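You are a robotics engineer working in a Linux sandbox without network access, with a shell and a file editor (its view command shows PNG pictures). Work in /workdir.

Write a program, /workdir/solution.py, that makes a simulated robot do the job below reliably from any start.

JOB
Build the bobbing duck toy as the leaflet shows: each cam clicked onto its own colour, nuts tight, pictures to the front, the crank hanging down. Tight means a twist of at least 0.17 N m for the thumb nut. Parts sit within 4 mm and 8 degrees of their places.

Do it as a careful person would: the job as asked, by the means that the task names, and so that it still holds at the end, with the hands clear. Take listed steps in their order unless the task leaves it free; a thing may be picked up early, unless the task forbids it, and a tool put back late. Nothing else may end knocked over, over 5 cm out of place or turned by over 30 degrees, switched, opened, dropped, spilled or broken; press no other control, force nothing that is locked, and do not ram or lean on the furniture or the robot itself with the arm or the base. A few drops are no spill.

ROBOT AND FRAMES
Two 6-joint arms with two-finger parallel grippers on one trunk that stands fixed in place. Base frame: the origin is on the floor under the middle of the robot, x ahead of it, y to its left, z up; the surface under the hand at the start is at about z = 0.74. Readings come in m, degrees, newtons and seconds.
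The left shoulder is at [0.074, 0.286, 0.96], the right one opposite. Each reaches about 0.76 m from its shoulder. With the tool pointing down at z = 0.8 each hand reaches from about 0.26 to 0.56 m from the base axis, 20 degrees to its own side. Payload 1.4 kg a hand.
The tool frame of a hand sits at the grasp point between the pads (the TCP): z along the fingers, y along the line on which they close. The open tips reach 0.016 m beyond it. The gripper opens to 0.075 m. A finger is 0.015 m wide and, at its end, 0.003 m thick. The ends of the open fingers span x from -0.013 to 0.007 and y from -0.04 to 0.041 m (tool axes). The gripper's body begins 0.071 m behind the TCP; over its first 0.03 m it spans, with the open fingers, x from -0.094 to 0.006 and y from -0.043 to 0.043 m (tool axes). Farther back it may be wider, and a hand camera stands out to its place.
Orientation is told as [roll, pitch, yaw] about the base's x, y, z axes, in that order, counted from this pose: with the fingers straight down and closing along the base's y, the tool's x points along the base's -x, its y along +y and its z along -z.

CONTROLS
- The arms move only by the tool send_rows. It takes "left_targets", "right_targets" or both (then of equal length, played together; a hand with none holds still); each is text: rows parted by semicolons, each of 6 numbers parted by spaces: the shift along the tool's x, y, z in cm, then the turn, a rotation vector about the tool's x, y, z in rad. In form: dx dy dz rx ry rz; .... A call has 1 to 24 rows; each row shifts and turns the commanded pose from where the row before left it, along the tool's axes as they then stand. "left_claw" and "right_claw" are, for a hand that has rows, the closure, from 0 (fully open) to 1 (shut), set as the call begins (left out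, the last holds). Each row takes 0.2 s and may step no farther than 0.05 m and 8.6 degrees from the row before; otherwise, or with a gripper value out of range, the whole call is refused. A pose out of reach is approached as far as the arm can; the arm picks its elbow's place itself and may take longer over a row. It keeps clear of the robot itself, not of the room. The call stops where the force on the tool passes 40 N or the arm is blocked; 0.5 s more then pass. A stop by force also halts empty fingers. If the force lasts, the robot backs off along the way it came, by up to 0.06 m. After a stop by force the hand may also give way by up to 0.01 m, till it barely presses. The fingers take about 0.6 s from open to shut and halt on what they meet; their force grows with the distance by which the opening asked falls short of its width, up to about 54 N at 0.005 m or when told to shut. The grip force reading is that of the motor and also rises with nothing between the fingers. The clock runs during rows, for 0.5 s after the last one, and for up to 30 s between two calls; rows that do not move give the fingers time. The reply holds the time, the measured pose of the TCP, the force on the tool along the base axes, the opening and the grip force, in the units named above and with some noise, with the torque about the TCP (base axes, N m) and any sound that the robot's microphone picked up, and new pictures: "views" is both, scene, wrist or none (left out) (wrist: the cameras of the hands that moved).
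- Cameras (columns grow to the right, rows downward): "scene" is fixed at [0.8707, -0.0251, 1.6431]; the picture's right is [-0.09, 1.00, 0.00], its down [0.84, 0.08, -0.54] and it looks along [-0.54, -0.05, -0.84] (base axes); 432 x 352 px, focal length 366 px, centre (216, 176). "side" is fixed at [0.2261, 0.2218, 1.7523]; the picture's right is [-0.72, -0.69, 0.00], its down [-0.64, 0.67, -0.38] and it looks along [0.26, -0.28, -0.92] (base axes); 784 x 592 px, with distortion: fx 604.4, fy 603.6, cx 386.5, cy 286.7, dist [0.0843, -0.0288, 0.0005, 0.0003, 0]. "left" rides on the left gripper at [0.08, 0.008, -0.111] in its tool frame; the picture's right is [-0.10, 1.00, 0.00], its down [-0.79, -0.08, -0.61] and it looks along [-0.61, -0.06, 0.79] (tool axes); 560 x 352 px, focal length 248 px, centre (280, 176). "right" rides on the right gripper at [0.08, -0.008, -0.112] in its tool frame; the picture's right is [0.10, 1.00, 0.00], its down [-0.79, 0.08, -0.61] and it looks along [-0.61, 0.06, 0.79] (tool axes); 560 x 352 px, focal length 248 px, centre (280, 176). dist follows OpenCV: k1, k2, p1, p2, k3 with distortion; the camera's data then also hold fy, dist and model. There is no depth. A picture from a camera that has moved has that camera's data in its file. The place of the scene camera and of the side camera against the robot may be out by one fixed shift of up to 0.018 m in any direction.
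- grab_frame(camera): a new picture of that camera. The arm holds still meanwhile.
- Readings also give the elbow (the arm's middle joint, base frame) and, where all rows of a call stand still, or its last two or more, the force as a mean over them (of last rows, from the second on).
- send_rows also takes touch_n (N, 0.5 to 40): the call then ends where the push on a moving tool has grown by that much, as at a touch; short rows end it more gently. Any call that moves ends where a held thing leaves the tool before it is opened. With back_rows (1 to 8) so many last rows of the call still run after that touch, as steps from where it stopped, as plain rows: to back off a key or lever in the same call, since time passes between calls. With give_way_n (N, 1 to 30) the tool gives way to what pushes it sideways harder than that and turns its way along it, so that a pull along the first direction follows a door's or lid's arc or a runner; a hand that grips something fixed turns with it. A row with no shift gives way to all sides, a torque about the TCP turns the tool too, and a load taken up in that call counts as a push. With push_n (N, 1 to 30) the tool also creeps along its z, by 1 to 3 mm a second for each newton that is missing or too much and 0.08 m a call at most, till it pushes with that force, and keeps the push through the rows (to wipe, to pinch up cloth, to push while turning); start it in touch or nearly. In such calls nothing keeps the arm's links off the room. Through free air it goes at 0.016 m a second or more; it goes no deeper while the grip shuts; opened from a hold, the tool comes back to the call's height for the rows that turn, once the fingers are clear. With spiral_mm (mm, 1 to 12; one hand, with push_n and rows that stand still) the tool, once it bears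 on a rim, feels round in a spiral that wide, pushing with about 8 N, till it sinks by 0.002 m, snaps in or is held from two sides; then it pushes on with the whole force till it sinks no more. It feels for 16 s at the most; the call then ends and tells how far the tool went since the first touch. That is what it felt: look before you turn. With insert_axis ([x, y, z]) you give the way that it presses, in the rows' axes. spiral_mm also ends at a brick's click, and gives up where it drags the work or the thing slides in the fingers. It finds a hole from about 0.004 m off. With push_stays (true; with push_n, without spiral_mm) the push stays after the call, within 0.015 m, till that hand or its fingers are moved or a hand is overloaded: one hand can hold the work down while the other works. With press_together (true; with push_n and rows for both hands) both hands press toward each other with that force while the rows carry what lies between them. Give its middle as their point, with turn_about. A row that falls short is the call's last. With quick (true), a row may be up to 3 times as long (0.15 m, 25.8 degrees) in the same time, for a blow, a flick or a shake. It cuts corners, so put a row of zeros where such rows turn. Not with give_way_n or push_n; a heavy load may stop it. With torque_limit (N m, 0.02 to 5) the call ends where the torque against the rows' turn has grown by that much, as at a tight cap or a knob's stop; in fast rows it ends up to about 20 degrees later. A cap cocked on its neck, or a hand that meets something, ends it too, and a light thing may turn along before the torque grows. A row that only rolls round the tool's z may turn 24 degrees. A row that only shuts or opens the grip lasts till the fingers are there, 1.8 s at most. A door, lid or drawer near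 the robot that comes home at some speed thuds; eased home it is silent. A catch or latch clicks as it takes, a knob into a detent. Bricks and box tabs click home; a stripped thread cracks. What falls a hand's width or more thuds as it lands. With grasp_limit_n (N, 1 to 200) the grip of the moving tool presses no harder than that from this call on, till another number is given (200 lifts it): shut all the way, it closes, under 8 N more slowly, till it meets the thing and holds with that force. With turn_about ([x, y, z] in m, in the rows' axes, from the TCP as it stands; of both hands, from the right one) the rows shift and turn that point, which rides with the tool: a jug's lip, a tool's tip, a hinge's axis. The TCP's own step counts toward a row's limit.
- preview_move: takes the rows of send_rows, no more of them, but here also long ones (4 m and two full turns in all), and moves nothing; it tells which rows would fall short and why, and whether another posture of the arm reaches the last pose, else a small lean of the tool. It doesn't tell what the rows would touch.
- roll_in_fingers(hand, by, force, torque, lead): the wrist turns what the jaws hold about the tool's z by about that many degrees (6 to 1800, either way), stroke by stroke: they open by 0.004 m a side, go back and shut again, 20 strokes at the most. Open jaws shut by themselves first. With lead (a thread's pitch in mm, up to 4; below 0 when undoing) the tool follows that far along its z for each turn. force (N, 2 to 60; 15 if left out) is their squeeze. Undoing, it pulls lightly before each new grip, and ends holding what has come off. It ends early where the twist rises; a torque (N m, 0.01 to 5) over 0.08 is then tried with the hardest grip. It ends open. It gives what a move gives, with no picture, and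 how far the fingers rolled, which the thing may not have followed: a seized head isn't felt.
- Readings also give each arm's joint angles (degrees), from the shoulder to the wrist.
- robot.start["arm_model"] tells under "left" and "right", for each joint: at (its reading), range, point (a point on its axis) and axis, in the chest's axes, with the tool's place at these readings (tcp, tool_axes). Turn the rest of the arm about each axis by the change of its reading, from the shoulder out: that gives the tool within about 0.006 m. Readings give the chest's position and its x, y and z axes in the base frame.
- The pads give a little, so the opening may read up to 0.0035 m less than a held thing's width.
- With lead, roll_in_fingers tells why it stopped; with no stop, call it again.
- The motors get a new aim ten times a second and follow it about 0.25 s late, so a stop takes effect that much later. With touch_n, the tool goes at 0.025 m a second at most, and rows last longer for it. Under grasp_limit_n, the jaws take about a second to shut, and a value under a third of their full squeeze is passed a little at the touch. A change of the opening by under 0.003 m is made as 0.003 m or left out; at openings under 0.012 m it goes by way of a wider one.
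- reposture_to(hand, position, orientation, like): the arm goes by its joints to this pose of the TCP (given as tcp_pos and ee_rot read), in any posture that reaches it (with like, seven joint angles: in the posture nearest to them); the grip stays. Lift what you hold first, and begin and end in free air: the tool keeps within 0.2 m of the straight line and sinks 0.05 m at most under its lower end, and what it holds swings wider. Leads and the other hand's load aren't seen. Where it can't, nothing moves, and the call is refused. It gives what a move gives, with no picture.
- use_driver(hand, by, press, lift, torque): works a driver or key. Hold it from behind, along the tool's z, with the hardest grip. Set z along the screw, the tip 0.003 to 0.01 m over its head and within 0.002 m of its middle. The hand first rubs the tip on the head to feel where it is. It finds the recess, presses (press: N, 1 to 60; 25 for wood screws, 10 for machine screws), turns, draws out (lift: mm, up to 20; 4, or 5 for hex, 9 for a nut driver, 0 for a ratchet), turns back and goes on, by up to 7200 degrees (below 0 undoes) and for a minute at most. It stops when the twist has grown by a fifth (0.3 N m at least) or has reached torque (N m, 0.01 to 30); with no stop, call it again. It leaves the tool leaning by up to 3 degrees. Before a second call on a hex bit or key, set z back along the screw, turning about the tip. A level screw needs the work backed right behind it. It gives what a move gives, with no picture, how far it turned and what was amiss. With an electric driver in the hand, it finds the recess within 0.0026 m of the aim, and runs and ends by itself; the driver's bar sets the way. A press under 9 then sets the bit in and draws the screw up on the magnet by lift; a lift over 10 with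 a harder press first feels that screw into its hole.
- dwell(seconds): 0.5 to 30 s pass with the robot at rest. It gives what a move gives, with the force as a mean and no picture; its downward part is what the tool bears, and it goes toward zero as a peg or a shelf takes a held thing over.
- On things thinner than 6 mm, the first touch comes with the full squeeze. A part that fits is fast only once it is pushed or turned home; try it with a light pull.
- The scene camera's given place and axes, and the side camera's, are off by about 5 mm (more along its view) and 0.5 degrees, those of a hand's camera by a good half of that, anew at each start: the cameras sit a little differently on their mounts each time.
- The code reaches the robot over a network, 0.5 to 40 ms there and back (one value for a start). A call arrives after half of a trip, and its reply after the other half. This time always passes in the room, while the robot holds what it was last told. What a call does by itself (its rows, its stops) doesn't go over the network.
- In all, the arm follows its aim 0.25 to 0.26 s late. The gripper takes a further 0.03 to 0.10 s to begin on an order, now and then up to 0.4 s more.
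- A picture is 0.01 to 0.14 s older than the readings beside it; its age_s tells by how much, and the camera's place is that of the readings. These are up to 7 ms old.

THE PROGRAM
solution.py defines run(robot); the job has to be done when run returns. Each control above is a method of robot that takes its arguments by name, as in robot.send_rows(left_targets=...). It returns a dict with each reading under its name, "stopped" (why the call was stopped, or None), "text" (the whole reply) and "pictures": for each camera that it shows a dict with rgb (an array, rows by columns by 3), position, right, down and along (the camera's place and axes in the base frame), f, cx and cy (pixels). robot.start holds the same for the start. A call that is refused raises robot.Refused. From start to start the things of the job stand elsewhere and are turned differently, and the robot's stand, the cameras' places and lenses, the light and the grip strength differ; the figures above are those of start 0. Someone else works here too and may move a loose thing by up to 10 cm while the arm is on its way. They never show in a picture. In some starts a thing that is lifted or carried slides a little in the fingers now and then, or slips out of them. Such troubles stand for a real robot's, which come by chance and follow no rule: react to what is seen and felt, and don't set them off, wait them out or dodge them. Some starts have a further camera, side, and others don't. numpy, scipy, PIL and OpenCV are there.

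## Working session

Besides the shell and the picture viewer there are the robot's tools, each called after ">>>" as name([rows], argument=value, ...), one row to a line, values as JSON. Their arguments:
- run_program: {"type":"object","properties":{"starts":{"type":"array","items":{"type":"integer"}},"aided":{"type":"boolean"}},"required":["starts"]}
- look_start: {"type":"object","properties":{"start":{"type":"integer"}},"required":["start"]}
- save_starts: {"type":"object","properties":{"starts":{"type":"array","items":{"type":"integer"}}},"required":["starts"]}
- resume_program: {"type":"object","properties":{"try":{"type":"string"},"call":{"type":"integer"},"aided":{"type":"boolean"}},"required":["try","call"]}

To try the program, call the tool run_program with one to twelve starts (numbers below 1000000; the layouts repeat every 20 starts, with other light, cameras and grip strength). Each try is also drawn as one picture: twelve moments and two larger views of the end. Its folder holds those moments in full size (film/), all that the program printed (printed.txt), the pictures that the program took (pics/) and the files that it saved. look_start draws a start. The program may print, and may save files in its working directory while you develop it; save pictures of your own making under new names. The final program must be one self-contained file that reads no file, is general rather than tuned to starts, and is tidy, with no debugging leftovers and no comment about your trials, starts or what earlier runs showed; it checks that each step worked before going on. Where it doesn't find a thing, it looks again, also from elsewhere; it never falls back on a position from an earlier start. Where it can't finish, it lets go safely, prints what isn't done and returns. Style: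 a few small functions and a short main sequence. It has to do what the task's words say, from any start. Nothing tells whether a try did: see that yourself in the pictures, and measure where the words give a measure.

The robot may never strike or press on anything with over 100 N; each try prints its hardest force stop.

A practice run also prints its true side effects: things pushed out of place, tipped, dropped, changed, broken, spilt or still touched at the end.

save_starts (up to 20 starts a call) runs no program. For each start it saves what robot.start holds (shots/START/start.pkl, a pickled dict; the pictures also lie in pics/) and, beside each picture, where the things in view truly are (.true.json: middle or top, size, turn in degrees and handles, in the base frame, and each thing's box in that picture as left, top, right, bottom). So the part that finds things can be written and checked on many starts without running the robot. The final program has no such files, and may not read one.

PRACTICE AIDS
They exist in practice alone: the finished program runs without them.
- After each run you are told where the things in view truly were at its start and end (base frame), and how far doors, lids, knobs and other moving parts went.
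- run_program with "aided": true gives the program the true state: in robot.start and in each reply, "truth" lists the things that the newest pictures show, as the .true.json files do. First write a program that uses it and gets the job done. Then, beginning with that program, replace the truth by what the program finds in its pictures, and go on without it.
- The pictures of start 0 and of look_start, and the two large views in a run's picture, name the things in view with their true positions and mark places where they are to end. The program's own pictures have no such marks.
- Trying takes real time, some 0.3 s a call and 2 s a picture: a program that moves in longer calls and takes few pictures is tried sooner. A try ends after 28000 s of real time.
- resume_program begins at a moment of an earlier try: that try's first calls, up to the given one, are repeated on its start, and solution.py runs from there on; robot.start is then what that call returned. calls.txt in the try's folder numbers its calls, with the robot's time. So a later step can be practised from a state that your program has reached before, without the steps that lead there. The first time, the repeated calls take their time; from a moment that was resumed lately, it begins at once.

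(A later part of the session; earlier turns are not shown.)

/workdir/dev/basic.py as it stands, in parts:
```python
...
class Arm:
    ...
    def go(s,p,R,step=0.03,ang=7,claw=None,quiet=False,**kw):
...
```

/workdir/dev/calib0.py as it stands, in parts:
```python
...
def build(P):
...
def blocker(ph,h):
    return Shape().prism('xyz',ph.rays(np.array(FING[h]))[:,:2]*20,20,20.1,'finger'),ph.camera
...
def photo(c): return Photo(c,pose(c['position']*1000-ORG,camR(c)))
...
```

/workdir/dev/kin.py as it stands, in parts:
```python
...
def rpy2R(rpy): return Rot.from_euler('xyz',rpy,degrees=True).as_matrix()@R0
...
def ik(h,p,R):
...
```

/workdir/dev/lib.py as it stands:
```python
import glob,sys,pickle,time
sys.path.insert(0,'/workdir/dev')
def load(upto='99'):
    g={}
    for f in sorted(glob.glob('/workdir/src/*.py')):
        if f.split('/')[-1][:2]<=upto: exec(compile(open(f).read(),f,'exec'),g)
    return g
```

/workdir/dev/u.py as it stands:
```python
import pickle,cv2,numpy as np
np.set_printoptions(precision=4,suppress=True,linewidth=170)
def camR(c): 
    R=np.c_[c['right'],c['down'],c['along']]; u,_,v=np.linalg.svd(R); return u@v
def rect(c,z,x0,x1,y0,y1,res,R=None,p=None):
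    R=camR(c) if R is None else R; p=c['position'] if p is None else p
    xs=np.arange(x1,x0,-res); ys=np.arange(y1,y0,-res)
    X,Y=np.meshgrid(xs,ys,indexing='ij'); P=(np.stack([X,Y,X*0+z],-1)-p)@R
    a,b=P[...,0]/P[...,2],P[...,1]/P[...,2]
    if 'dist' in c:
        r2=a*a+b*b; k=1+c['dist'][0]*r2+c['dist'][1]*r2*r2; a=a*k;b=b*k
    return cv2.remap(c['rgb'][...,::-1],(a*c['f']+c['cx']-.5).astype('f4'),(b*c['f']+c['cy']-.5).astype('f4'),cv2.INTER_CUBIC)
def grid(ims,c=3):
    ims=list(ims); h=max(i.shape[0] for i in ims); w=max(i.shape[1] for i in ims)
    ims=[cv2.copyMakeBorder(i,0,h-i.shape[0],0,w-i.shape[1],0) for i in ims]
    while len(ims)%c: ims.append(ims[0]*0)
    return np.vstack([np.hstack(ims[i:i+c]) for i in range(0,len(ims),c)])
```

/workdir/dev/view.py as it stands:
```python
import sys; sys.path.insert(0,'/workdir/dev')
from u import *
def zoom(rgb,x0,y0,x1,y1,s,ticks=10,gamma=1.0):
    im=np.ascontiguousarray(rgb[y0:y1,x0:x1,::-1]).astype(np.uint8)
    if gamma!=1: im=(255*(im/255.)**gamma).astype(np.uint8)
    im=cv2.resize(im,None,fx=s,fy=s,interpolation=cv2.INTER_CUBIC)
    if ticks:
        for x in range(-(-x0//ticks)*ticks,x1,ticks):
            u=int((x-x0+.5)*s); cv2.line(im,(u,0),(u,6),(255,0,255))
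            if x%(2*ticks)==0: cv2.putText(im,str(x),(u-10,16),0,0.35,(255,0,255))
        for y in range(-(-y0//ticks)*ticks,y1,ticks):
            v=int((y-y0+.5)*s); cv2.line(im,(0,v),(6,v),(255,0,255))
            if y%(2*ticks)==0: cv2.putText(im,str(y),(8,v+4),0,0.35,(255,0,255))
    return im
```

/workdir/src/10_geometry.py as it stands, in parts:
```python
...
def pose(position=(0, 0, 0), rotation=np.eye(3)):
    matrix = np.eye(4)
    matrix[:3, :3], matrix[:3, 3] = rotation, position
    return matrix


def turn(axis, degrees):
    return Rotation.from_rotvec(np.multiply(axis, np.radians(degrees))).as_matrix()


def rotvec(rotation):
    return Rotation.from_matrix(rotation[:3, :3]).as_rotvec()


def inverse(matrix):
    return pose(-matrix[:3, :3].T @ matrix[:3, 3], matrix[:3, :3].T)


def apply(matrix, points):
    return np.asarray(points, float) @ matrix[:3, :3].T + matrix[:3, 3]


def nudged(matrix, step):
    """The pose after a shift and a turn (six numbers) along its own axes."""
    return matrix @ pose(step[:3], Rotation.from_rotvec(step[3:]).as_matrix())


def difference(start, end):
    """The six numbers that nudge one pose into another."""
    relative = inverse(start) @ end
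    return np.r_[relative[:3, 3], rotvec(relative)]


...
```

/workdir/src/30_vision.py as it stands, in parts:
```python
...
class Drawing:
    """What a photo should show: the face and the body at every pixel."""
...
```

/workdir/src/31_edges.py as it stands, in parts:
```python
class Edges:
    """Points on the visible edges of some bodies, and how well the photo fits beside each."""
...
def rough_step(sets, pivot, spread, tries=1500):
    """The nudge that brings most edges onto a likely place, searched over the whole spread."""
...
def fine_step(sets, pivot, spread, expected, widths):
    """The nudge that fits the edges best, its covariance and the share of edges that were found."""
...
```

View /workdir/tmp/m.png

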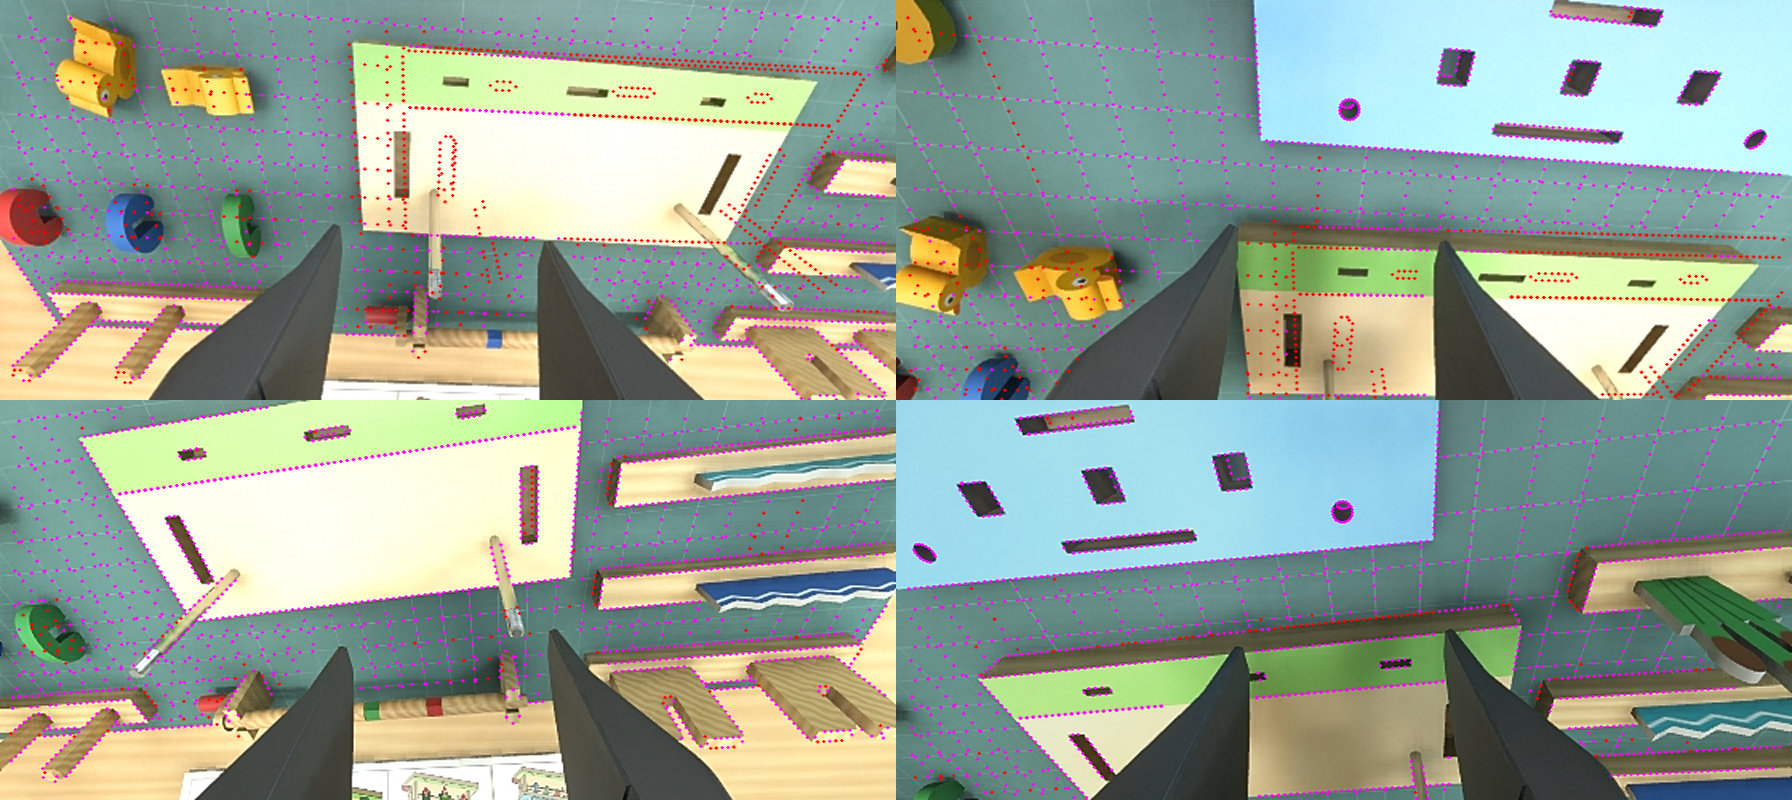

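```bash
cd /workdir/dev; cat >> calib0.py <<'E'
def locate_body(phs,B,names,pivot,spread,rough=True,reaches=((30,None),(14,None),(6,(2,1.2)),(3,(1,.6))),extra=None):
    start=pivot.copy()
    for reach,w in reaches:
        if w is None and not rough: continue
        es=[Edges(Drawing(ph,dict(B,**(extra(ph) if extra else dict(finger=blocker(ph,ph.h))))),names,reach) for ph in phs]
        if w is None: step=rough_step(es,pivot,spread*reach/30)
        else: step,cov,found=fine_step(es,pivot,spread,difference(pivot,start),w)
        new=nudged(pivot,step)
        for n in names: B[n]=(B[n][0],new@inverse(pivot)@B[n][1])
        pivot=new
    return pivot,found,es
E
cat > t.py <<'E'
from calib0 import *
P,cams=pickle.load(open('cal1.pkl','rb'))
rec=pickle.load(open('/workdir/runs/004_start0/rec.pkl','rb'))
for i in (0,16,17,18,19,20,21,22,23,24,36,37,39):
    ph=photo(rec[i][2]); ph.h=rec[i][0]; ph.camera=cams[i]
    best=None
    for y in (-20,-5,7):
        Q=dict(P,by=y,bx=0,byaw=0); B=build(Q)
        p,f,_=locate_body([ph],B,['base','studs'],B['base'][1],np.r_[6,8,.01,1e-4,1e-4,.03])
        if best is None or f.mean()>best[1]: best=(p,f.mean())
    l=rec[i][1]
    print(i,best[0][:2,3].round(1),np.degrees(rotvec(best[0])[2]).round(2),best[1].round(2),l['time'],l[ph.h+'_tcp_pos'],l[ph.h+'_ft_force'])
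E
python3 t.py; grep right ../runs/004_start0/printed.txt | sed -n 18,24p | cut -c1-170
```

```text
0 [ -0.  -20.1] 0.01 0.89 4.7 [0.3317, -0.3303, 0.9013] [0.2, 0.8, 2.2]
16 [  0.2 -20. ] -0.0 0.87 37.3 [0.4426, -0.0602, 0.9046] [-0.2, -0.4, 1.0]
17 [  0.1 -20. ] 0.01 0.83 38.5 [0.4003, -0.1388, 0.8872] [5.6, 3.6, -0.2]
18 [  0.1 -19.8] 0.02 0.91 39.7 [0.3321, -0.1416, 0.8806] [3.5, 1.6, 0.9]
19 [  0.1 -19.8] 0.05 0.91 40.9 [0.3332, -0.1402, 0.8042] [-0.2, 0.6, 1.1]
20 [-1.7  6.5] 1.62 0.93 42.0 [0.3324, -0.0669, 0.8029] [-4.1, -4.5, 0.8]
21 [-1.7  6.8] 1.65 0.83 43.7 [0.3203, -0.0607, 0.7974] [3.0, 3.2, -2.4]
22 [-1.7  6.9] 1.66 0.9 45.3 [0.2986, -0.1002, 0.9002] [-3.7, -2.3, -1.3]
23 [-1.8  6.8] 1.63 0.88 47.7 [0.2999, -0.3495, 0.948] [-1.4, 1.0, -1.1]
24 [-1.7  6.9] 1.62 0.91 49.3 [0.3275, 0.2207, 0.8998] [-3.4, 1.2, -0.7]
36 [-1.7  6.8] 1.64 0.95 74.8 [0.4216, 0.0218, 0.8919] [-7.5, 5.8, -2.7]
37 [-1.6  6.9] 1.62 0.91 76.0 [0.3329, 0.0198, 0.8856] [4.9, -4.3, 0.2]
39 [-1.7  6.9] 1.62 0.9 78.4 [0.3293, 0.0212, 0.882] [-0.5, 2.0, -2.8]
right t 38.5 cmd [ 0.4  -0.14  0.89] [0. 0. 0.] err mm [ 0.3  1.2 -2.8] [-0.5, 0.1, -0.2] F [5.6, 3.6, -0.2] 0.0751 None [22.9, 34.8, 0.0, 80.3, 65.2, 90.4, 23.1]
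right t 39.7 cmd [ 0.33 -0.14  0.88] [0. 0. 0.] err mm [ 2.1 -1.6  0.6] [-0.4, 0.1, 0.1] F [3.5, 1.6, 0.9] 0.0751 None [26.8, 21.6, 0.0, 101.8, 57.0, 90.3, 26.7]
right t 40.9 cmd [ 0.33 -0.14  0.8 ] [0. 0. 0.] err mm [ 3.2 -0.2  4.2] [0.1, -0.8, 0.1] F [-0.2, 0.6, 1.1] 0.0751 None [26.9, 28.7, 0.0, 110.6, 40.0, 90.3, 26.8]
right t 42.0 cmd [ 0.33 -0.06  0.8 ] [0. 0. 0.] err mm [ 2.4 -6.9  2.9] [-0.5, -0.3, -0.6] F [-4.1, -4.5, 0.8] 0.0751 None [36.5, 36.3, 0.0, 98.3, 45.5, 90.6, 37.1]
right t 43.7 cmd [ 0.32 -0.06  0.8 ] [  0. -35.   0.] err mm [ 0.3 -0.7 -2.6] [-0.6, -34.5, 0.2] F [3.0, 3.2, -2.4] 0.0751 None [50.0, 19.8, 0.0, 129.8, 6.9, 116.0, 44.4]
right t 45.3 cmd [ 0.3 -0.1  0.9] [0. 0. 0.] err mm [-1.4 -0.2  0.2] [-0.1, -0.3, -0.1] F [-3.7, -2.3, -1.3] 0.0751 None [35.3, 18.3, 0.0, 101.5, 60.0, 90.2, 35.4]
right t 47.7 cmd [ 0.3  -0.35  0.95] [0. 0. 0.] err mm [-0.1  0.5 -2. ] [-0.6, 0.4, -0.3] F [-1.4, 1.0, -1.1] 0.0751 None [-9.5, 4.2, 0.0, 107.6, 68.5, 90.7, -9.3]
```

```bash
cd /workdir
cat > solution.py <<'E'
import sys
sys.path.insert(0,'/workdir/dev')
from basic import *
def run(robot):
    out=sys.stdout; sys.stdout=open('log.txt','w')
    L=Arm(robot,'left');R=Arm(robot,'right')
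    rec=[]
    def snap(A,tag,cam=None):
        g=robot.grab_frame(camera=cam or A.h)
        rec.append((tag,cam or A.h,{k:v for k,v in A.last.items() if k!='pictures'},g['pictures'][cam or A.h]))
    L.go([0.35,0.52,0.92],rpy2R([0,-10,0])); R.go([0.35,-0.62,0.92],rpy2R([0,-10,0]))
    for A in (L,R):
        for c in (0,0.25,0.5,0.75,0.88,1):
            A.go(A.p,A.R,claw=c); A.go(A.p,A.R); snap(A,'claw')
        A.go(A.p,A.R,claw=0)
    R.go([0.33,-0.2,0.95],rpy2R([0,0,0]))
    L.go([0.33,0.2,0.95],rpy2R([0,0,0]))
    # left looks at right
    L.go([0.36,0.12,0.93],rpy2R([0,-45,-90]))
    for p,rpy,c in [([0.36,-0.08,0.93],[0,0,0],0),([0.36,-0.08,0.93],[0,0,0],1),([0.36,-0.08,0.93],[0,0,-45],0),([0.36,-0.08,0.93],[0,0,-85],0),([0.36,-0.08,0.93],[0,0,-85],1),([0.36,-0.11,0.93],[0,0,90],0)]:
        R.go(p,rpy2R(rpy),claw=c); R.go(R.p,R.R); snap(R,'other','left')
    R.go([0.38,-0.25,0.95],rpy2R([0,0,0]))
    L.go([0.33,0.3,0.95],rpy2R([0,0,0]))
    R.go([0.41,-0.1,0.92],rpy2R([0,-15,0]))
    steps=[]
    for ax in range(3):
        for d in [1]*8+[-1]*14+[1]*6:
            l=R.go(R.p+np.eye(3)[ax]*0.001*d,R.R)
            steps.append((R.p.copy(),R.R.copy(),{k:v for k,v in l.items() if k!='pictures'}))
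    pickle.dump((rec,steps),open('rec.pkl','wb'))
    sys.stdout=out
E
```

```text
(no output)
```

>>> run_program(starts=[0])

```text
start 0: the program ran to its end; ended at 130 s after 149 calls; force stops 0; side effects: none; picture: runs/005_start0/film.png
truly, at the start (base frame, m): side cheek middle [0.534, 0.26, 0.792], turned -90.0 degrees; side cheek middle [0.534, 0.16, 0.792], turned -90.0 degrees; crankshaft middle [0.529, -0.061, 0.778], turned -90.0 degrees; pond deck middle [0.274, -0.06, 0.757], turned -90.0 degrees; push rod middle [0.534, -0.27, 0.789], turned -90.0 degrees; rod duck middle [0.374, -0.259, 0.765], turned -90.0 degrees; push rod middle [0.534, -0.33, 0.789], turned -90.0 degrees; rod duck middle [0.368, -0.314, 0.765], turned 160.0 degrees; push rod middle [0.534, -0.39, 0.789], turned -90.0 degrees; rod duck middle [0.374, -0.403, 0.765], turned -90.0 degrees; teal wave crest middle [0.399, 0.23, 0.767], turned -90.0 degrees; blue wave crest middle [0.464, 0.23, 0.772], turned -90.0 degrees; bulrush middle [0.329, 0.275, 0.793], turned -90.0 degrees; bulrush middle [0.329, 0.145, 0.793], turned -90.0 degrees; card frog middle [0.329, 0.21, 0.774], turned -90.0 degrees; red cam middle [0.459, -0.395, 0.765], turned -90.0 degrees
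truly, at the end (base frame, m): side cheek middle [0.534, 0.26, 0.792], turned -90.0 degrees; side cheek middle [0.534, 0.16, 0.792], turned -90.0 degrees; crankshaft middle [0.529, -0.061, 0.778], turned -90.0 degrees; pond deck middle [0.274, -0.06, 0.757], turned -90.0 degrees; push rod middle [0.534, -0.27, 0.789], turned -90.0 degrees; rod duck middle [0.374, -0.259, 0.765], turned -90.0 degrees; push rod middle [0.534, -0.33, 0.789], turned -90.0 degrees; rod duck middle [0.368, -0.314, 0.765], turned 160.0 degrees; push rod middle [0.534, -0.39, 0.789], turned -90.0 degrees; rod duck middle [0.374, -0.403, 0.765], turned -90.0 degrees; teal wave crest middle [0.399, 0.23, 0.767], turned -90.0 degrees; blue wave crest middle [0.464, 0.23, 0.772], turned -90.0 degrees; bulrush middle [0.329, 0.275, 0.793], turned -90.0 degrees; bulrush middle [0.329, 0.145, 0.793], turned -90.0 degrees; card frog middle [0.329, 0.21, 0.774], turned -90.0 degrees; red cam middle [0.459, -0.395, 0.765], turned -90.0 degrees
```

```bash
cd /workdir/dev; cat > t.py <<'E'
from view import *
from kin import *
rec,steps=pickle.load(open('/workdir/runs/005_start0/rec.pkl','rb'))
ims=[zoom(r[3]['rgb'],0,0,560,352,1,20,0.6) for r in rec if r[0]=='other']+[zoom(rec[i][3]['rgb'],0,0,560,352,1,20,.6) for i in (0,2,5,6,8,11)]
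cv2.imwrite('../tmp/m.png',grid(ims,3))
print([r[2][r[1]+'_gripper_width'] for r in rec[:12]])
for p,R,l in steps[:28:2]+steps[28:56:2]+steps[56::2]:
    q=ik('right',p,R); qm=ik('right',l['right_tcp_pos'],rpy2R(l['right_ee_rot']))
    print((p*1000).round(0),(np.array(l['right_tcp_pos'])*1000),(q-qm).round(2),l['right_ft_force'])
E
python3 t.py
```

```text
[0.0751, 0.056, 0.038, 0.0191, 0.0099, 0.0, 0.0751, 0.056, 0.038, 0.0191, 0.0099, 0.0]
[ 411. -100.  920.] [ 407.8 -100.3  919.9] [-0.05  0.3  -0.44 -0.2   0.43  0.39] [-2.9, -2.2, -0.8]
[ 413. -100.  920.] [411.9 -98.8 920.7] [-0.08  0.08  0.04 -0.11  0.43  0.31] [-3.7, -1.7, -0.8]
[ 415. -100.  920.] [413.3 -99.3 920.4] [-0.15  0.23 -0.25 -0.03  0.12 -0.05] [-3.3, -1.5, -0.2]
[ 417. -100.  920.] [415.3 -98.4 920.7] [-0.24  0.27 -0.24  0.05  0.14 -0.13] [-3.5, -1.6, -0.3]
[ 417. -100.  920.] [416.6 -98.1 920.4] [-0.21  0.05  0.01  0.1   0.08 -0.18] [-1.7, -0.8, -1.0]
[ 415. -100.  920.] [416.1 -97.2 920.5] [-0.22 -0.35  0.62 -0.1   0.1  -0.09] [-0.6, -0.2, -0.5]
[ 413. -100.  920.] [414.7 -97.8 919.1] [-0.11 -0.78  0.96 -0.34  0.12  0.07] [2.1, 1.9, 1.0]
[ 411. -100.  920.] [411.6 -99.4 915.8] [ 0.01 -1.03  0.6  -0.3   0.14  0.21] [3.9, 2.6, -0.7]
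[ 409. -100.  920.] [409.4 -99.7 915.7] [ 0.04 -1.17  0.8  -0.57  0.16  0.21] [3.6, 1.7, 1.2]
[ 407. -100.  920.] [407.7 -99.6 915.3] [ 0.08 -1.21  0.75 -0.44  0.24  0.16] [2.9, 1.4, 0.3]
[ 405. -100.  920.] [ 405.6 -100.3  915.7] [ 0.17 -1.09  0.66 -0.46  0.26  0.24] [3.9, 2.6, 1.5]
[ 405. -100.  920.] [ 404.3 -100.6  915.8] [ 0.11 -0.8   0.26 -0.36  0.24  0.19] [3.5, 1.5, 0.1]
[ 407. -100.  920.] [ 404.5 -100.7  915.8] [-0.01 -0.45 -0.26 -0.21  0.22  0.07] [0.7, -0.2, -0.4]
[ 409. -100.  920.] [ 405.1 -100.7  916.2] [-0.13 -0.08 -0.7  -0.08  0.12 -0.13] [-2.1, -1.5, -1.0]
[410. -99. 920.] [407.2 -99.5 918.4] [-0.09  0.18 -0.6   0.02  0.11 -0.04] [-2.3, -2.0, -0.9]
[410. -97. 920.] [408.3 -98.1 919.6] [ 0.09  0.33 -0.57  0.14  0.23  0.17] [-3.1, -2.3, -1.9]
[410. -95. 920.] [409.3 -95.9 920.1] [ 0.15  0.26 -0.37  0.15  0.28  0.25] [-3.4, -2.5, -1.2]
[410. -93. 920.] [409.8 -94.  919.7] [ 0.2   0.17 -0.32  0.2   0.29  0.3 ] [-2.3, -2.2, -0.6]
[410. -93. 920.] [410.1 -92.9 920.4] [ 0.07  0.08 -0.03  0.06  0.19  0.08] [-0.9, -0.3, -0.1]
[410. -95. 920.] [410.4 -93.9 920.3] [-0.03 -0.11  0.22 -0.03  0.14 -0.12] [-0.1, 0.7, 0.7]
[410. -97. 920.] [410.7 -94.6 920.3] [-0.17 -0.32  0.54 -0.17  0.09 -0.35] [-0.1, 0.5, 0.0]
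[410. -99. 920.] [410.  -97.1 917.9] [-0.18 -0.67  0.53 -0.3   0.04 -0.33] [-0.4, 0.8, 0.4]
[ 410. -101.  920.] [409.6 -98.1 917.3] [-0.32 -0.81  0.61 -0.34  0.06 -0.47] [1.9, 1.9, 1.2]
[ 410. -103.  920.] [ 409.3 -100.6  915.9] [-0.31 -0.99  0.57 -0.38  0.01 -0.4 ] [4.7, 3.1, 1.2]
[ 410. -105.  920.] [ 408.8 -103.   915.2] [-0.33 -0.92  0.29 -0.23 -0.09 -0.43] [3.7, 3.7, 2.0]
[ 410. -105.  920.] [ 409.2 -103.8  915.5] [-0.2  -0.89  0.32 -0.27 -0.06 -0.3 ] [0.9, 0.7, 0.7]
[ 410. -103.  920.] [ 408.9 -103.   915.6] [-0.07 -0.69  0.05 -0.17 -0.01 -0.08] [-0.1, -0.6, 0.1]
[ 410. -101.  920.] [ 409. -102.  916.] [ 0.04 -0.5  -0.14 -0.07 -0.03  0.04] [-3.0, -1.8, -1.6]
[ 410. -100.  921.] [ 409.6 -101.6  916.9] [ 0.17 -0.41 -0.3   0.17  0.06  0.29] [-1.5, -1.9, -0.3]
[ 410. -100.  923.] [ 408.8 -101.4  918. ] [ 0.07 -0.43 -0.47  0.21 -0.    0.18] [-1.5, -1.4, -1.0]
[ 410. -100.  925.] [ 409.1 -100.9  921.2] [ 0.03 -0.51 -0.08 -0.1  -0.01  0.14] [-2.0, -1.8, -2.1]
[ 410. -100.  927.] [ 409.  -101.1  921.9] [ 0.07 -0.58 -0.27  0.07  0.05  0.16] [-1.1, -0.5, -1.0]
[ 410. -100.  927.] [ 409.4 -100.9  923.3] [ 0.09 -0.51 -0.06 -0.07  0.09  0.2 ] [0.6, -0.6, -1.0]
[ 410. -100.  925.] [ 409.5 -100.7  923.3] [ 0.05 -0.42  0.26 -0.4   0.03  0.17] [1.2, -0.5, 1.0]
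[ 410. -100.  923.] [411.  -99.9 922.4] [ 0.06 -0.43  0.51 -0.28  0.05  0.13] [2.2, 0.6, 0.5]
[ 410. -100.  921.] [ 410.3 -100.7  919.4] [ 0.1  -0.36  0.19 -0.16  0.01  0.15] [0.2, 0.0, 0.2]
[ 410. -100.  919.] [ 409.8 -100.8  917.4] [ 0.1  -0.34  0.16 -0.25  0.06  0.14] [-1.6, -1.3, -2.0]
[ 410. -100.  917.] [410.6 -99.9 917.2] [ 0.02 -0.25  0.42 -0.29 -0.01  0.1 ] [1.2, 1.1, 0.7]
[ 410. -100.  915.] [ 410.4 -100.   915.6] [ 0.01 -0.18  0.41 -0.35 -0.01  0.09] [-0.1, -0.6, -0.1]
[ 410. -100.  915.] [411.  -99.5 915.7] [ 0.01 -0.22  0.49 -0.25  0.02  0.11] [1.2, -0.2, 0.2]
[ 410. -100.  917.] [410.7 -99.6 915.7] [ 0.   -0.22  0.03  0.21  0.02  0.1 ] [-0.5, -1.4, 0.5]
[ 410. -100.  919.] [ 409.6 -100.7  915.7] [ 0.05 -0.29 -0.32  0.26  0.    0.1 ] [-0.6, -0.1, -0.5]
```

View /workdir/tmp/m.png

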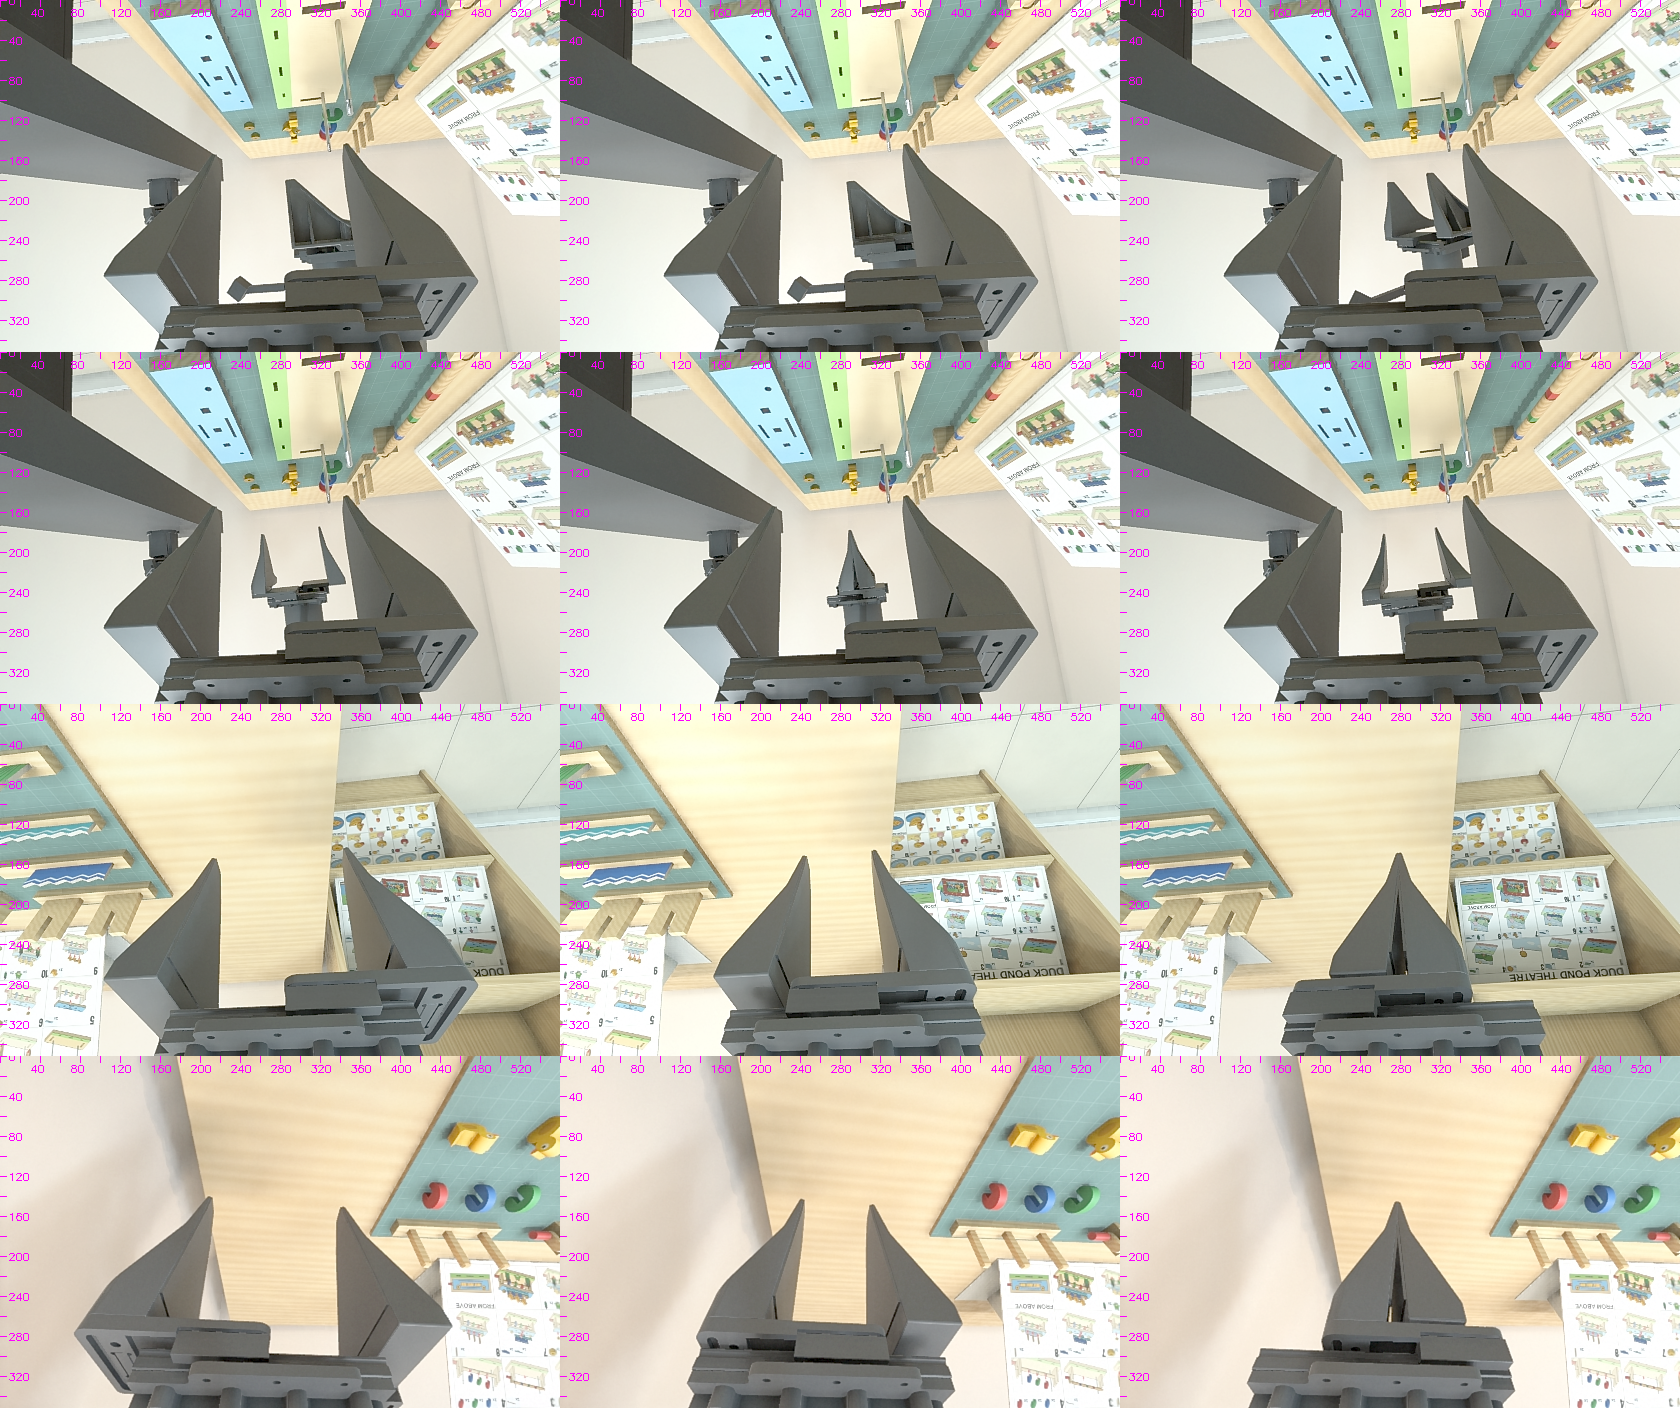

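```bash
cd /workdir; cat > src/40_kinematics.py <<'E'
# ---------------------------------------------------------------- kinematics

POINTING_DOWN = np.diag([-1.0, 1.0, -1.0])
UPPER_ARM, FOREARM, FOREARM_BEND = 264.0, np.hypot(245, 60), np.arctan2(60, 245)
WRIST_LINK, WRIST_IN_TOOL = 74.1, np.array([-44.0, 0.0, -166.2])
LOWER_LIMITS = np.radians([-140, -85, 25, -85, -85, -115])
UPPER_LIMITS = np.radians([140, 115, 172, 85, 85, 115])
SIDE = {"left": 1, "right": -1}


def arm_root(hand):
    return np.array([60.0, 300.0 * SIDE[hand], 960.0])


def forward(hand, joints):
    """The tool's pose in the base frame, and its six-by-six Jacobian."""
    links = ((0, 0, 0), (20, 0, 0), (0, 0, UPPER_ARM), (60, 0, -245), (0, 0, -WRIST_LINK), (0, 0, 0))
    angles = joints - [0, 0, np.pi, 0, 0, 0]
    angles[2] = joints[2] - np.pi / 2
    links = ((0, 0, 0), (20, 0, 0), (0, 0, UPPER_ARM), (245, 0, 60), (0, 0, -WRIST_LINK), (0, 0, 0))
    angles[3] = joints[3] - np.pi / 2
    frame, points, axes = pose(arm_root(hand)), [], []
    for link, axis, angle in zip(links, (Z, Y, Y, Y, X, Z), angles):
        frame = frame @ pose(link, turn(axis, np.degrees(angle)))
        points.append(frame[:3, 3])
        axes.append(frame[:3, :3] @ axis)
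    tool = frame @ pose(rotation=POINTING_DOWN) @ pose(-WRIST_IN_TOOL)
    return tool, np.r_[np.cross(axes, tool[:3, 3] - points).T, np.transpose(axes)]


def joints_for(hand, tool):
    """The joint angles for a pose of the tool; a stretched elbow where it is out of reach."""
    wrist = apply(tool, WRIST_IN_TOOL) - arm_root(hand)
    swing = np.arctan2(wrist[1], wrist[0])
    local = turn(Z, -np.degrees(swing)) @ tool[:3, :3]
    pitch, lean = np.arctan2(-local[0, 2], -local[2, 2]), np.arcsin(local[1, 2].clip(-1, 1))
    rest = (turn(Y, np.degrees(pitch)) @ turn(X, np.degrees(lean))).T @ local @ POINTING_DOWN
    out = np.hypot(*wrist[:2]) - 20 + WRIST_LINK * np.sin(pitch)
    up = wrist[2] + WRIST_LINK * np.cos(pitch)
    bend = np.arccos(np.clip((out ** 2 + up ** 2 - UPPER_ARM ** 2 - FOREARM ** 2) / (2 * UPPER_ARM * FOREARM), -1, 1))
    shoulder = np.arctan2(out, up) - np.arctan2(FOREARM * np.sin(bend), UPPER_ARM + FOREARM * np.cos(bend))
    elbow = bend + FOREARM_BEND
    return np.array([swing, shoulder, elbow, pitch + np.pi - shoulder - elbow, lean, np.arctan2(rest[1, 0], rest[0, 0])])


def leeway(hand, tool):
    """How many degrees the joint nearest to its limit has left at this pose."""
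    joints = joints_for(hand, tool)
    return np.degrees(min((joints - LOWER_LIMITS).min(), (UPPER_LIMITS - joints).min()))


def read_joints(hand, reply):
    """The joint angles, from all the readings that tell of them."""
    side = SIDE[hand]
    told = np.radians(np.delete(reply[f"{hand}_joint angles"], 2) - np.array([0, 0, 0, 0, 90, 0]))
    joints = told * [-side, 1, 1, 1, side, side]
    tool, jacobian = forward(hand, joints)
    rotation = Rotation.from_euler("xyz", reply[f"{hand}_ee_rot"], degrees=True).as_matrix() @ POINTING_DOWN
    miss = np.r_[np.multiply(reply[f"{hand}_tcp_pos"], 1000) - tool[:3, 3], rotvec(rotation @ tool[:3, :3].T)]
    weights = np.r_[np.full(3, 1 / 0.1), np.full(3, 1 / 0.001)]
    rows = np.r_[jacobian * weights[:, None], np.eye(6) / 0.001]
    return joints + np.linalg.lstsq(rows, np.r_[miss * weights, np.zeros(6)], rcond=None)[0]


def rows_text(poses):
    """The rows that lead the commanded pose from the first of the poses through the others."""
    steps = [difference(a, b) * [0.1, 0.1, 0.1, 1, 1, 1] for a, b in zip(poses, poses[1:])]
    return "; ".join(" ".join(f"{value:.7f}" for value in step) for step in steps)
E
python3 - <<'E'
s=open('/workdir/src/40_kinematics.py').read()
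a=s.index("    links = ((0, 0, 0), (20, 0, 0), (0, 0, UPPER_ARM), (60"); b=s.index("    frame, points, axes")
s=s[:a]+"""    links = ((0, 0, 0), (20, 0, 0), (0, 0, UPPER_ARM), (245, 0, 60), (0, 0, -WRIST_LINK), (0, 0, 0))
    angles = joints - np.radians([0, 0, 90, 90, 0, 0])
"""+s[b:]
open('/workdir/src/40_kinematics.py','w').write(s)
E
cd dev; cat > t.py <<'E'
from lib import *
globals().update(load('40'))
from u import *
rec=pickle.load(open('/workdir/runs/004_start0/rec.pkl','rb'))
for h,l,c in rec[::4]:
    q=read_joints(h,l); T,J=forward(h,q)
    print(np.degrees(q).round(2),l[h+'_joint angles'],(T[:3,3]-np.array(l[h+'_tcp_pos'])*1000).round(2),abs(joints_for(h,T)-q).max().round(8))
E
python3 t.py; cd ..; cat > solution.py <<'E'
import sys
sys.path.insert(0,'/workdir/dev')
from lib import *
globals().update(load('40'))
def run(robot):
    h='right'
    print(robot.preview_move(right_targets='0 0 0 0 0 0')['text'])
    q0=joints_for(h,pose((410,-120,930),turn(Y,-15)@POINTING_DOWN))
    T=forward(h,q0)[0]
    r=robot.reposture_to(hand=h,position=list(T[:3,3]/1000),orientation=[0,-15,0])
    print(r['time'],np.degrees(read_joints(h,r)-q0).round(2))
    cmd=[T]; log={}
    def send(qs,tag):
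        Ts=[forward(h,q)[0] for q in qs]
        r=robot.send_rows(right_targets=rows_text(cmd+Ts)); cmd[0]=Ts[-1]
        log.setdefault(tag,[]).append(np.r_[np.degrees(qs[-1]-q0),np.degrees(read_joints(h,r)-q0),r['right_ft_force'],r['right_wrist_torque'],r['time']])
    for j in range(6):
        st=0.1 if j in(1,2) else 0.05
        for k in list(range(0,22))+list(range(22,-22,-1))+list(range(-22,1)):
            send([q0+np.radians(np.eye(6)[j]*st*k)],('ramp',j))
    rng=np.random.default_rng(0)
    band=np.array([.3,.8,.8,.35,.3,.35])
    for name,amps in (('a',np.linspace(2,0.5,12)),('b',np.linspace(3,0.5,20)),('c',np.repeat(np.linspace(1.8,0.7,10),2))):
        for k in range(10):
            q=q0+np.radians(rng.normal(size=6)*0.7)
            sg=(-1.)**np.arange(len(amps)) if name!='c' else np.repeat((-1.)**np.arange(10),2)
            send([q+np.radians(band*a*s) for a,s in zip(amps,sg)]+[q],('dither',name))
    pickle.dump(log,open('rec.pkl','wb'))
E
```

```text
[ -5.35  11.84 109.55  57.99  -0.32   5.12] [-5.4, 11.9, 0.0, 109.6, 58.0, 90.3, -5.1] [-0.   -0.01 -0.03] 0.0
[-5.81 50.23 70.89 58.35  0.23  5.81] [-5.8, 50.2, 0.0, 70.9, 58.4, 89.8, -5.8] [-0.    0.01  0.03] 0.0
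[ -4.7   20.27 116.5    4.     2.4    2.92] [-4.7, 20.3, 0.0, 116.5, 4.0, 87.6, -2.9] [ 0.01  0.   -0.02] 0.0
[ 18.31  34.86 112.55 -20.2  -15.01 -11.31] [18.3, 34.8, 0.0, 112.6, -20.2, 105.0, 11.3] [-0.07 -0.04  0.02] 0.0
[ 31.18  42.55  62.42  65.95  -5.28 -30.77] [31.2, 42.6, 0.0, 62.4, 65.9, 95.3, 30.8] [ 0.03  0.04 -0.02] 0.0
[ 36.56  36.32  98.27  45.47  -0.57 -37.14] [36.5, 36.3, 0.0, 98.3, 45.5, 90.6, 37.1] [ 0.01 -0.05  0.02] 0.0
[-14.32  13.54 107.91  58.72   0.07  14.31] [14.3, 13.5, 0.0, 107.9, 58.7, 90.1, 14.3] [-0.02  0.02  0.  ] 0.0
[-10.16  41.82  71.09  56.58   2.02  10.19] [10.2, 41.8, 0.0, 71.1, 56.6, 92.0, 10.2] [-0.01 -0.02  0.01] 0.0
[-6.89 31.83 87.46 61.21 -0.09 86.7 ] [6.9, 31.9, 0.0, 87.5, 61.2, 89.9, 86.7] [-0.01 -0.   -0.03] 0.0
[-34.59  56.6   40.98  82.27   0.44  34.6 ] [34.6, 56.6, 0.0, 41.0, 82.3, 90.4, 34.6] [-0.02  0.01  0.01] 0.0
[ 10.05   4.08 108.09  68.53   0.61  -9.52] [-10.1, 4.1, 0.0, 108.1, 68.5, 90.6, -9.5] [ 0.    0.02 -0.03] 0.0
```

>>> run_program(starts=[0])

```text
start 0: the program crashed; ended at 434 s after 547 calls; force stops 0; side effects: none; picture: runs/006_start0/film.png
truly, at the start (base frame, m): side cheek middle [0.534, 0.26, 0.792], turned -90.0 degrees; side cheek middle [0.534, 0.16, 0.792], turned -90.0 degrees; crankshaft middle [0.529, -0.061, 0.778], turned -90.0 degrees; pond deck middle [0.274, -0.06, 0.757], turned -90.0 degrees; push rod middle [0.534, -0.27, 0.789], turned -90.0 degrees; rod duck middle [0.374, -0.259, 0.765], turned -90.0 degrees; push rod middle [0.534, -0.33, 0.789], turned -90.0 degrees; rod duck middle [0.368, -0.314, 0.765], turned 160.0 degrees; push rod middle [0.534, -0.39, 0.789], turned -90.0 degrees; rod duck middle [0.374, -0.403, 0.765], turned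 -90.0 degrees; teal wave crest middle [0.399, 0.23, 0.767], turned -90.0 degrees; blue wave crest middle [0.464, 0.23, 0.772], turned -90.0 degrees; bulrush middle [0.329, 0.275, 0.793], turned -90.0 degrees; bulrush middle [0.329, 0.145, 0.793], turned -90.0 degrees; card frog middle [0.329, 0.21, 0.774], turned -90.0 degrees; red cam middle [0.459, -0.395, 0.765], turned -90.0 degrees
truly, at the end (base frame, m): side cheek middle [0.534, 0.26, 0.792], turned -90.0 degrees; side cheek middle [0.534, 0.16, 0.792], turned -90.0 degrees; crankshaft middle [0.529, -0.061, 0.778], turned -90.0 degrees; pond deck middle [0.274, -0.06, 0.757], turned -90.0 degrees; push rod middle [0.534, -0.27, 0.789], turned -90.0 degrees; rod duck middle [0.374, -0.259, 0.765], turned -90.0 degrees; push rod middle [0.534, -0.33, 0.789], turned -90.0 degrees; rod duck middle [0.368, -0.314, 0.765], turned 160.0 degrees; push rod middle [0.534, -0.39, 0.789], turned -90.0 degrees; rod duck middle [0.374, -0.403, 0.765], turned -90.0 degrees; teal wave crest middle [0.399, 0.23, 0.767], turned -90.0 degrees; blue wave crest middle [0.464, 0.23, 0.772], turned -90.0 degrees; bulrush middle [0.329, 0.275, 0.793], turned -90.0 degrees; bulrush middle [0.329, 0.145, 0.793], turned -90.0 degrees; card frog middle [0.329, 0.21, 0.774], turned -90.0 degrees; red cam middle [0.459, -0.395, 0.765], turned -90.0 degrees
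every row is in reach
1.0 [-0.27 -0.38  0.47  0.08  0.24  0.25]
Traceback (most recent call last):
  File "solution.py", line 27, in run
    send([q+np.radians(band*a*s) for a,s in zip(amps,sg)]+[q],('dither',name))
    ~~~~^^^^^^^^^^^^^^^^^^^^^^^^^^^^^^^^^^^^^^^^^^^^^^^^^^^^^^^^^^^^^^^^^^^^^^
  File "solution.py", line 15, in send
    r=robot.send_rows(right_targets=rows_text(cmd+Ts)); cmd[0]=Ts[-1]
Refused: row 2 steps farther than a row can; nothing moved
```

```bash
cd /workdir; cat > solution.py <<'E'
import sys
sys.path.insert(0,'/workdir/dev')
from lib import *
globals().update(load('40'))
def run(robot):
    h='right'
    q0=joints_for(h,pose((410,-120,930),turn(Y,-15)@POINTING_DOWN))
    T=forward(h,q0)[0]
    r=robot.reposture_to(hand=h,position=list(T[:3,3]/1000),orientation=[0,-15,0])
    cmd=[T]; log={}
    def send(qs,tag,**kw):
        Ts=[forward(h,q)[0] for q in qs]
        r=robot.send_rows(right_targets=rows_text(cmd+Ts),**kw); cmd[0]=Ts[-1]
        log.setdefault(tag,[]).append(np.r_[np.degrees(qs[-1]-q0),np.degrees(read_joints(h,r)-q0),r['right_ft_force'],r['right_wrist_torque'],r['time']])
        pickle.dump(log,open('rec.pkl','wb'))
    st=np.array([.05,.1,.1,.05,.05,.05])
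    for k in list(range(0,22))+list(range(22,-22,-1))+list(range(-22,1)):
        send([q0+np.radians(st*k)],'ramp')
    for k in range(6): send([q0]*10,'still')
    rng=np.random.default_rng(0)
    band=np.array([.3,.8,-.8,.35,.3,.35])
    for name,amps in (('a',np.linspace(2,0.5,12)),('b',np.linspace(3,0.5,20)),('c',np.repeat(np.linspace(1.8,0.7,10),2)),('d',np.linspace(4,1,22))):
        for k in range(10):
            q=q0+np.radians(rng.normal(size=6)*0.7)
            sg=(-1.)**np.arange(len(amps)) if name!='c' else np.repeat((-1.)**np.arange(10),2)
            send([q]+[q+np.radians(band*a*s) for a,s in zip(amps,sg)]+[q],name)
    for size in (0.5,1,2,4):
        for k in range(8):
            q=q0+np.radians(band*size*(-1)**k)
            qa=q0-np.radians(band*size*(-1)**k)
            send([qa+(q-qa)*f for f in (.25,.5,.75,1)],('step',size))
E
```

```text
(no output)
```

>>> run_program(starts=[0])

```text
start 0: the program ran to its end; ended at 313 s after 168 calls; force stops 0; side effects: none; picture: runs/007_start0/film.png
truly, at the start (base frame, m): side cheek middle [0.534, 0.26, 0.792], turned -90.0 degrees; side cheek middle [0.534, 0.16, 0.792], turned -90.0 degrees; crankshaft middle [0.529, -0.061, 0.778], turned -90.0 degrees; pond deck middle [0.274, -0.06, 0.757], turned -90.0 degrees; push rod middle [0.534, -0.27, 0.789], turned -90.0 degrees; rod duck middle [0.374, -0.259, 0.765], turned -90.0 degrees; push rod middle [0.534, -0.33, 0.789], turned -90.0 degrees; rod duck middle [0.368, -0.314, 0.765], turned 160.0 degrees; push rod middle [0.534, -0.39, 0.789], turned -90.0 degrees; rod duck middle [0.374, -0.403, 0.765], turned -90.0 degrees; teal wave crest middle [0.399, 0.23, 0.767], turned -90.0 degrees; blue wave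 crest middle [0.464, 0.23, 0.772], turned -90.0 degrees; bulrush middle [0.329, 0.275, 0.793], turned -90.0 degrees; bulrush middle [0.329, 0.145, 0.793], turned -90.0 degrees; card frog middle [0.329, 0.21, 0.774], turned -90.0 degrees; red cam middle [0.459, -0.395, 0.765], turned -90.0 degrees
truly, at the end (base frame, m): side cheek middle [0.534, 0.26, 0.792], turned -90.0 degrees; side cheek middle [0.534, 0.16, 0.792], turned -90.0 degrees; crankshaft middle [0.529, -0.061, 0.778], turned -90.0 degrees; pond deck middle [0.274, -0.06, 0.757], turned -90.0 degrees; push rod middle [0.534, -0.27, 0.789], turned -90.0 degrees; rod duck middle [0.374, -0.259, 0.765], turned -90.0 degrees; push rod middle [0.534, -0.33, 0.789], turned -90.0 degrees; rod duck middle [0.368, -0.314, 0.765], turned 160.0 degrees; push rod middle [0.534, -0.39, 0.789], turned -90.0 degrees; rod duck middle [0.374, -0.403, 0.765], turned -90.0 degrees; teal wave crest middle [0.399, 0.23, 0.767], turned -90.0 degrees; blue wave crest middle [0.464, 0.23, 0.772], turned -90.0 degrees; bulrush middle [0.329, 0.275, 0.793], turned -90.0 degrees; bulrush middle [0.329, 0.145, 0.793], turned -90.0 degrees; card frog middle [0.329, 0.21, 0.774], turned -90.0 degrees; red cam middle [0.459, -0.395, 0.765], turned -90.0 degrees
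```

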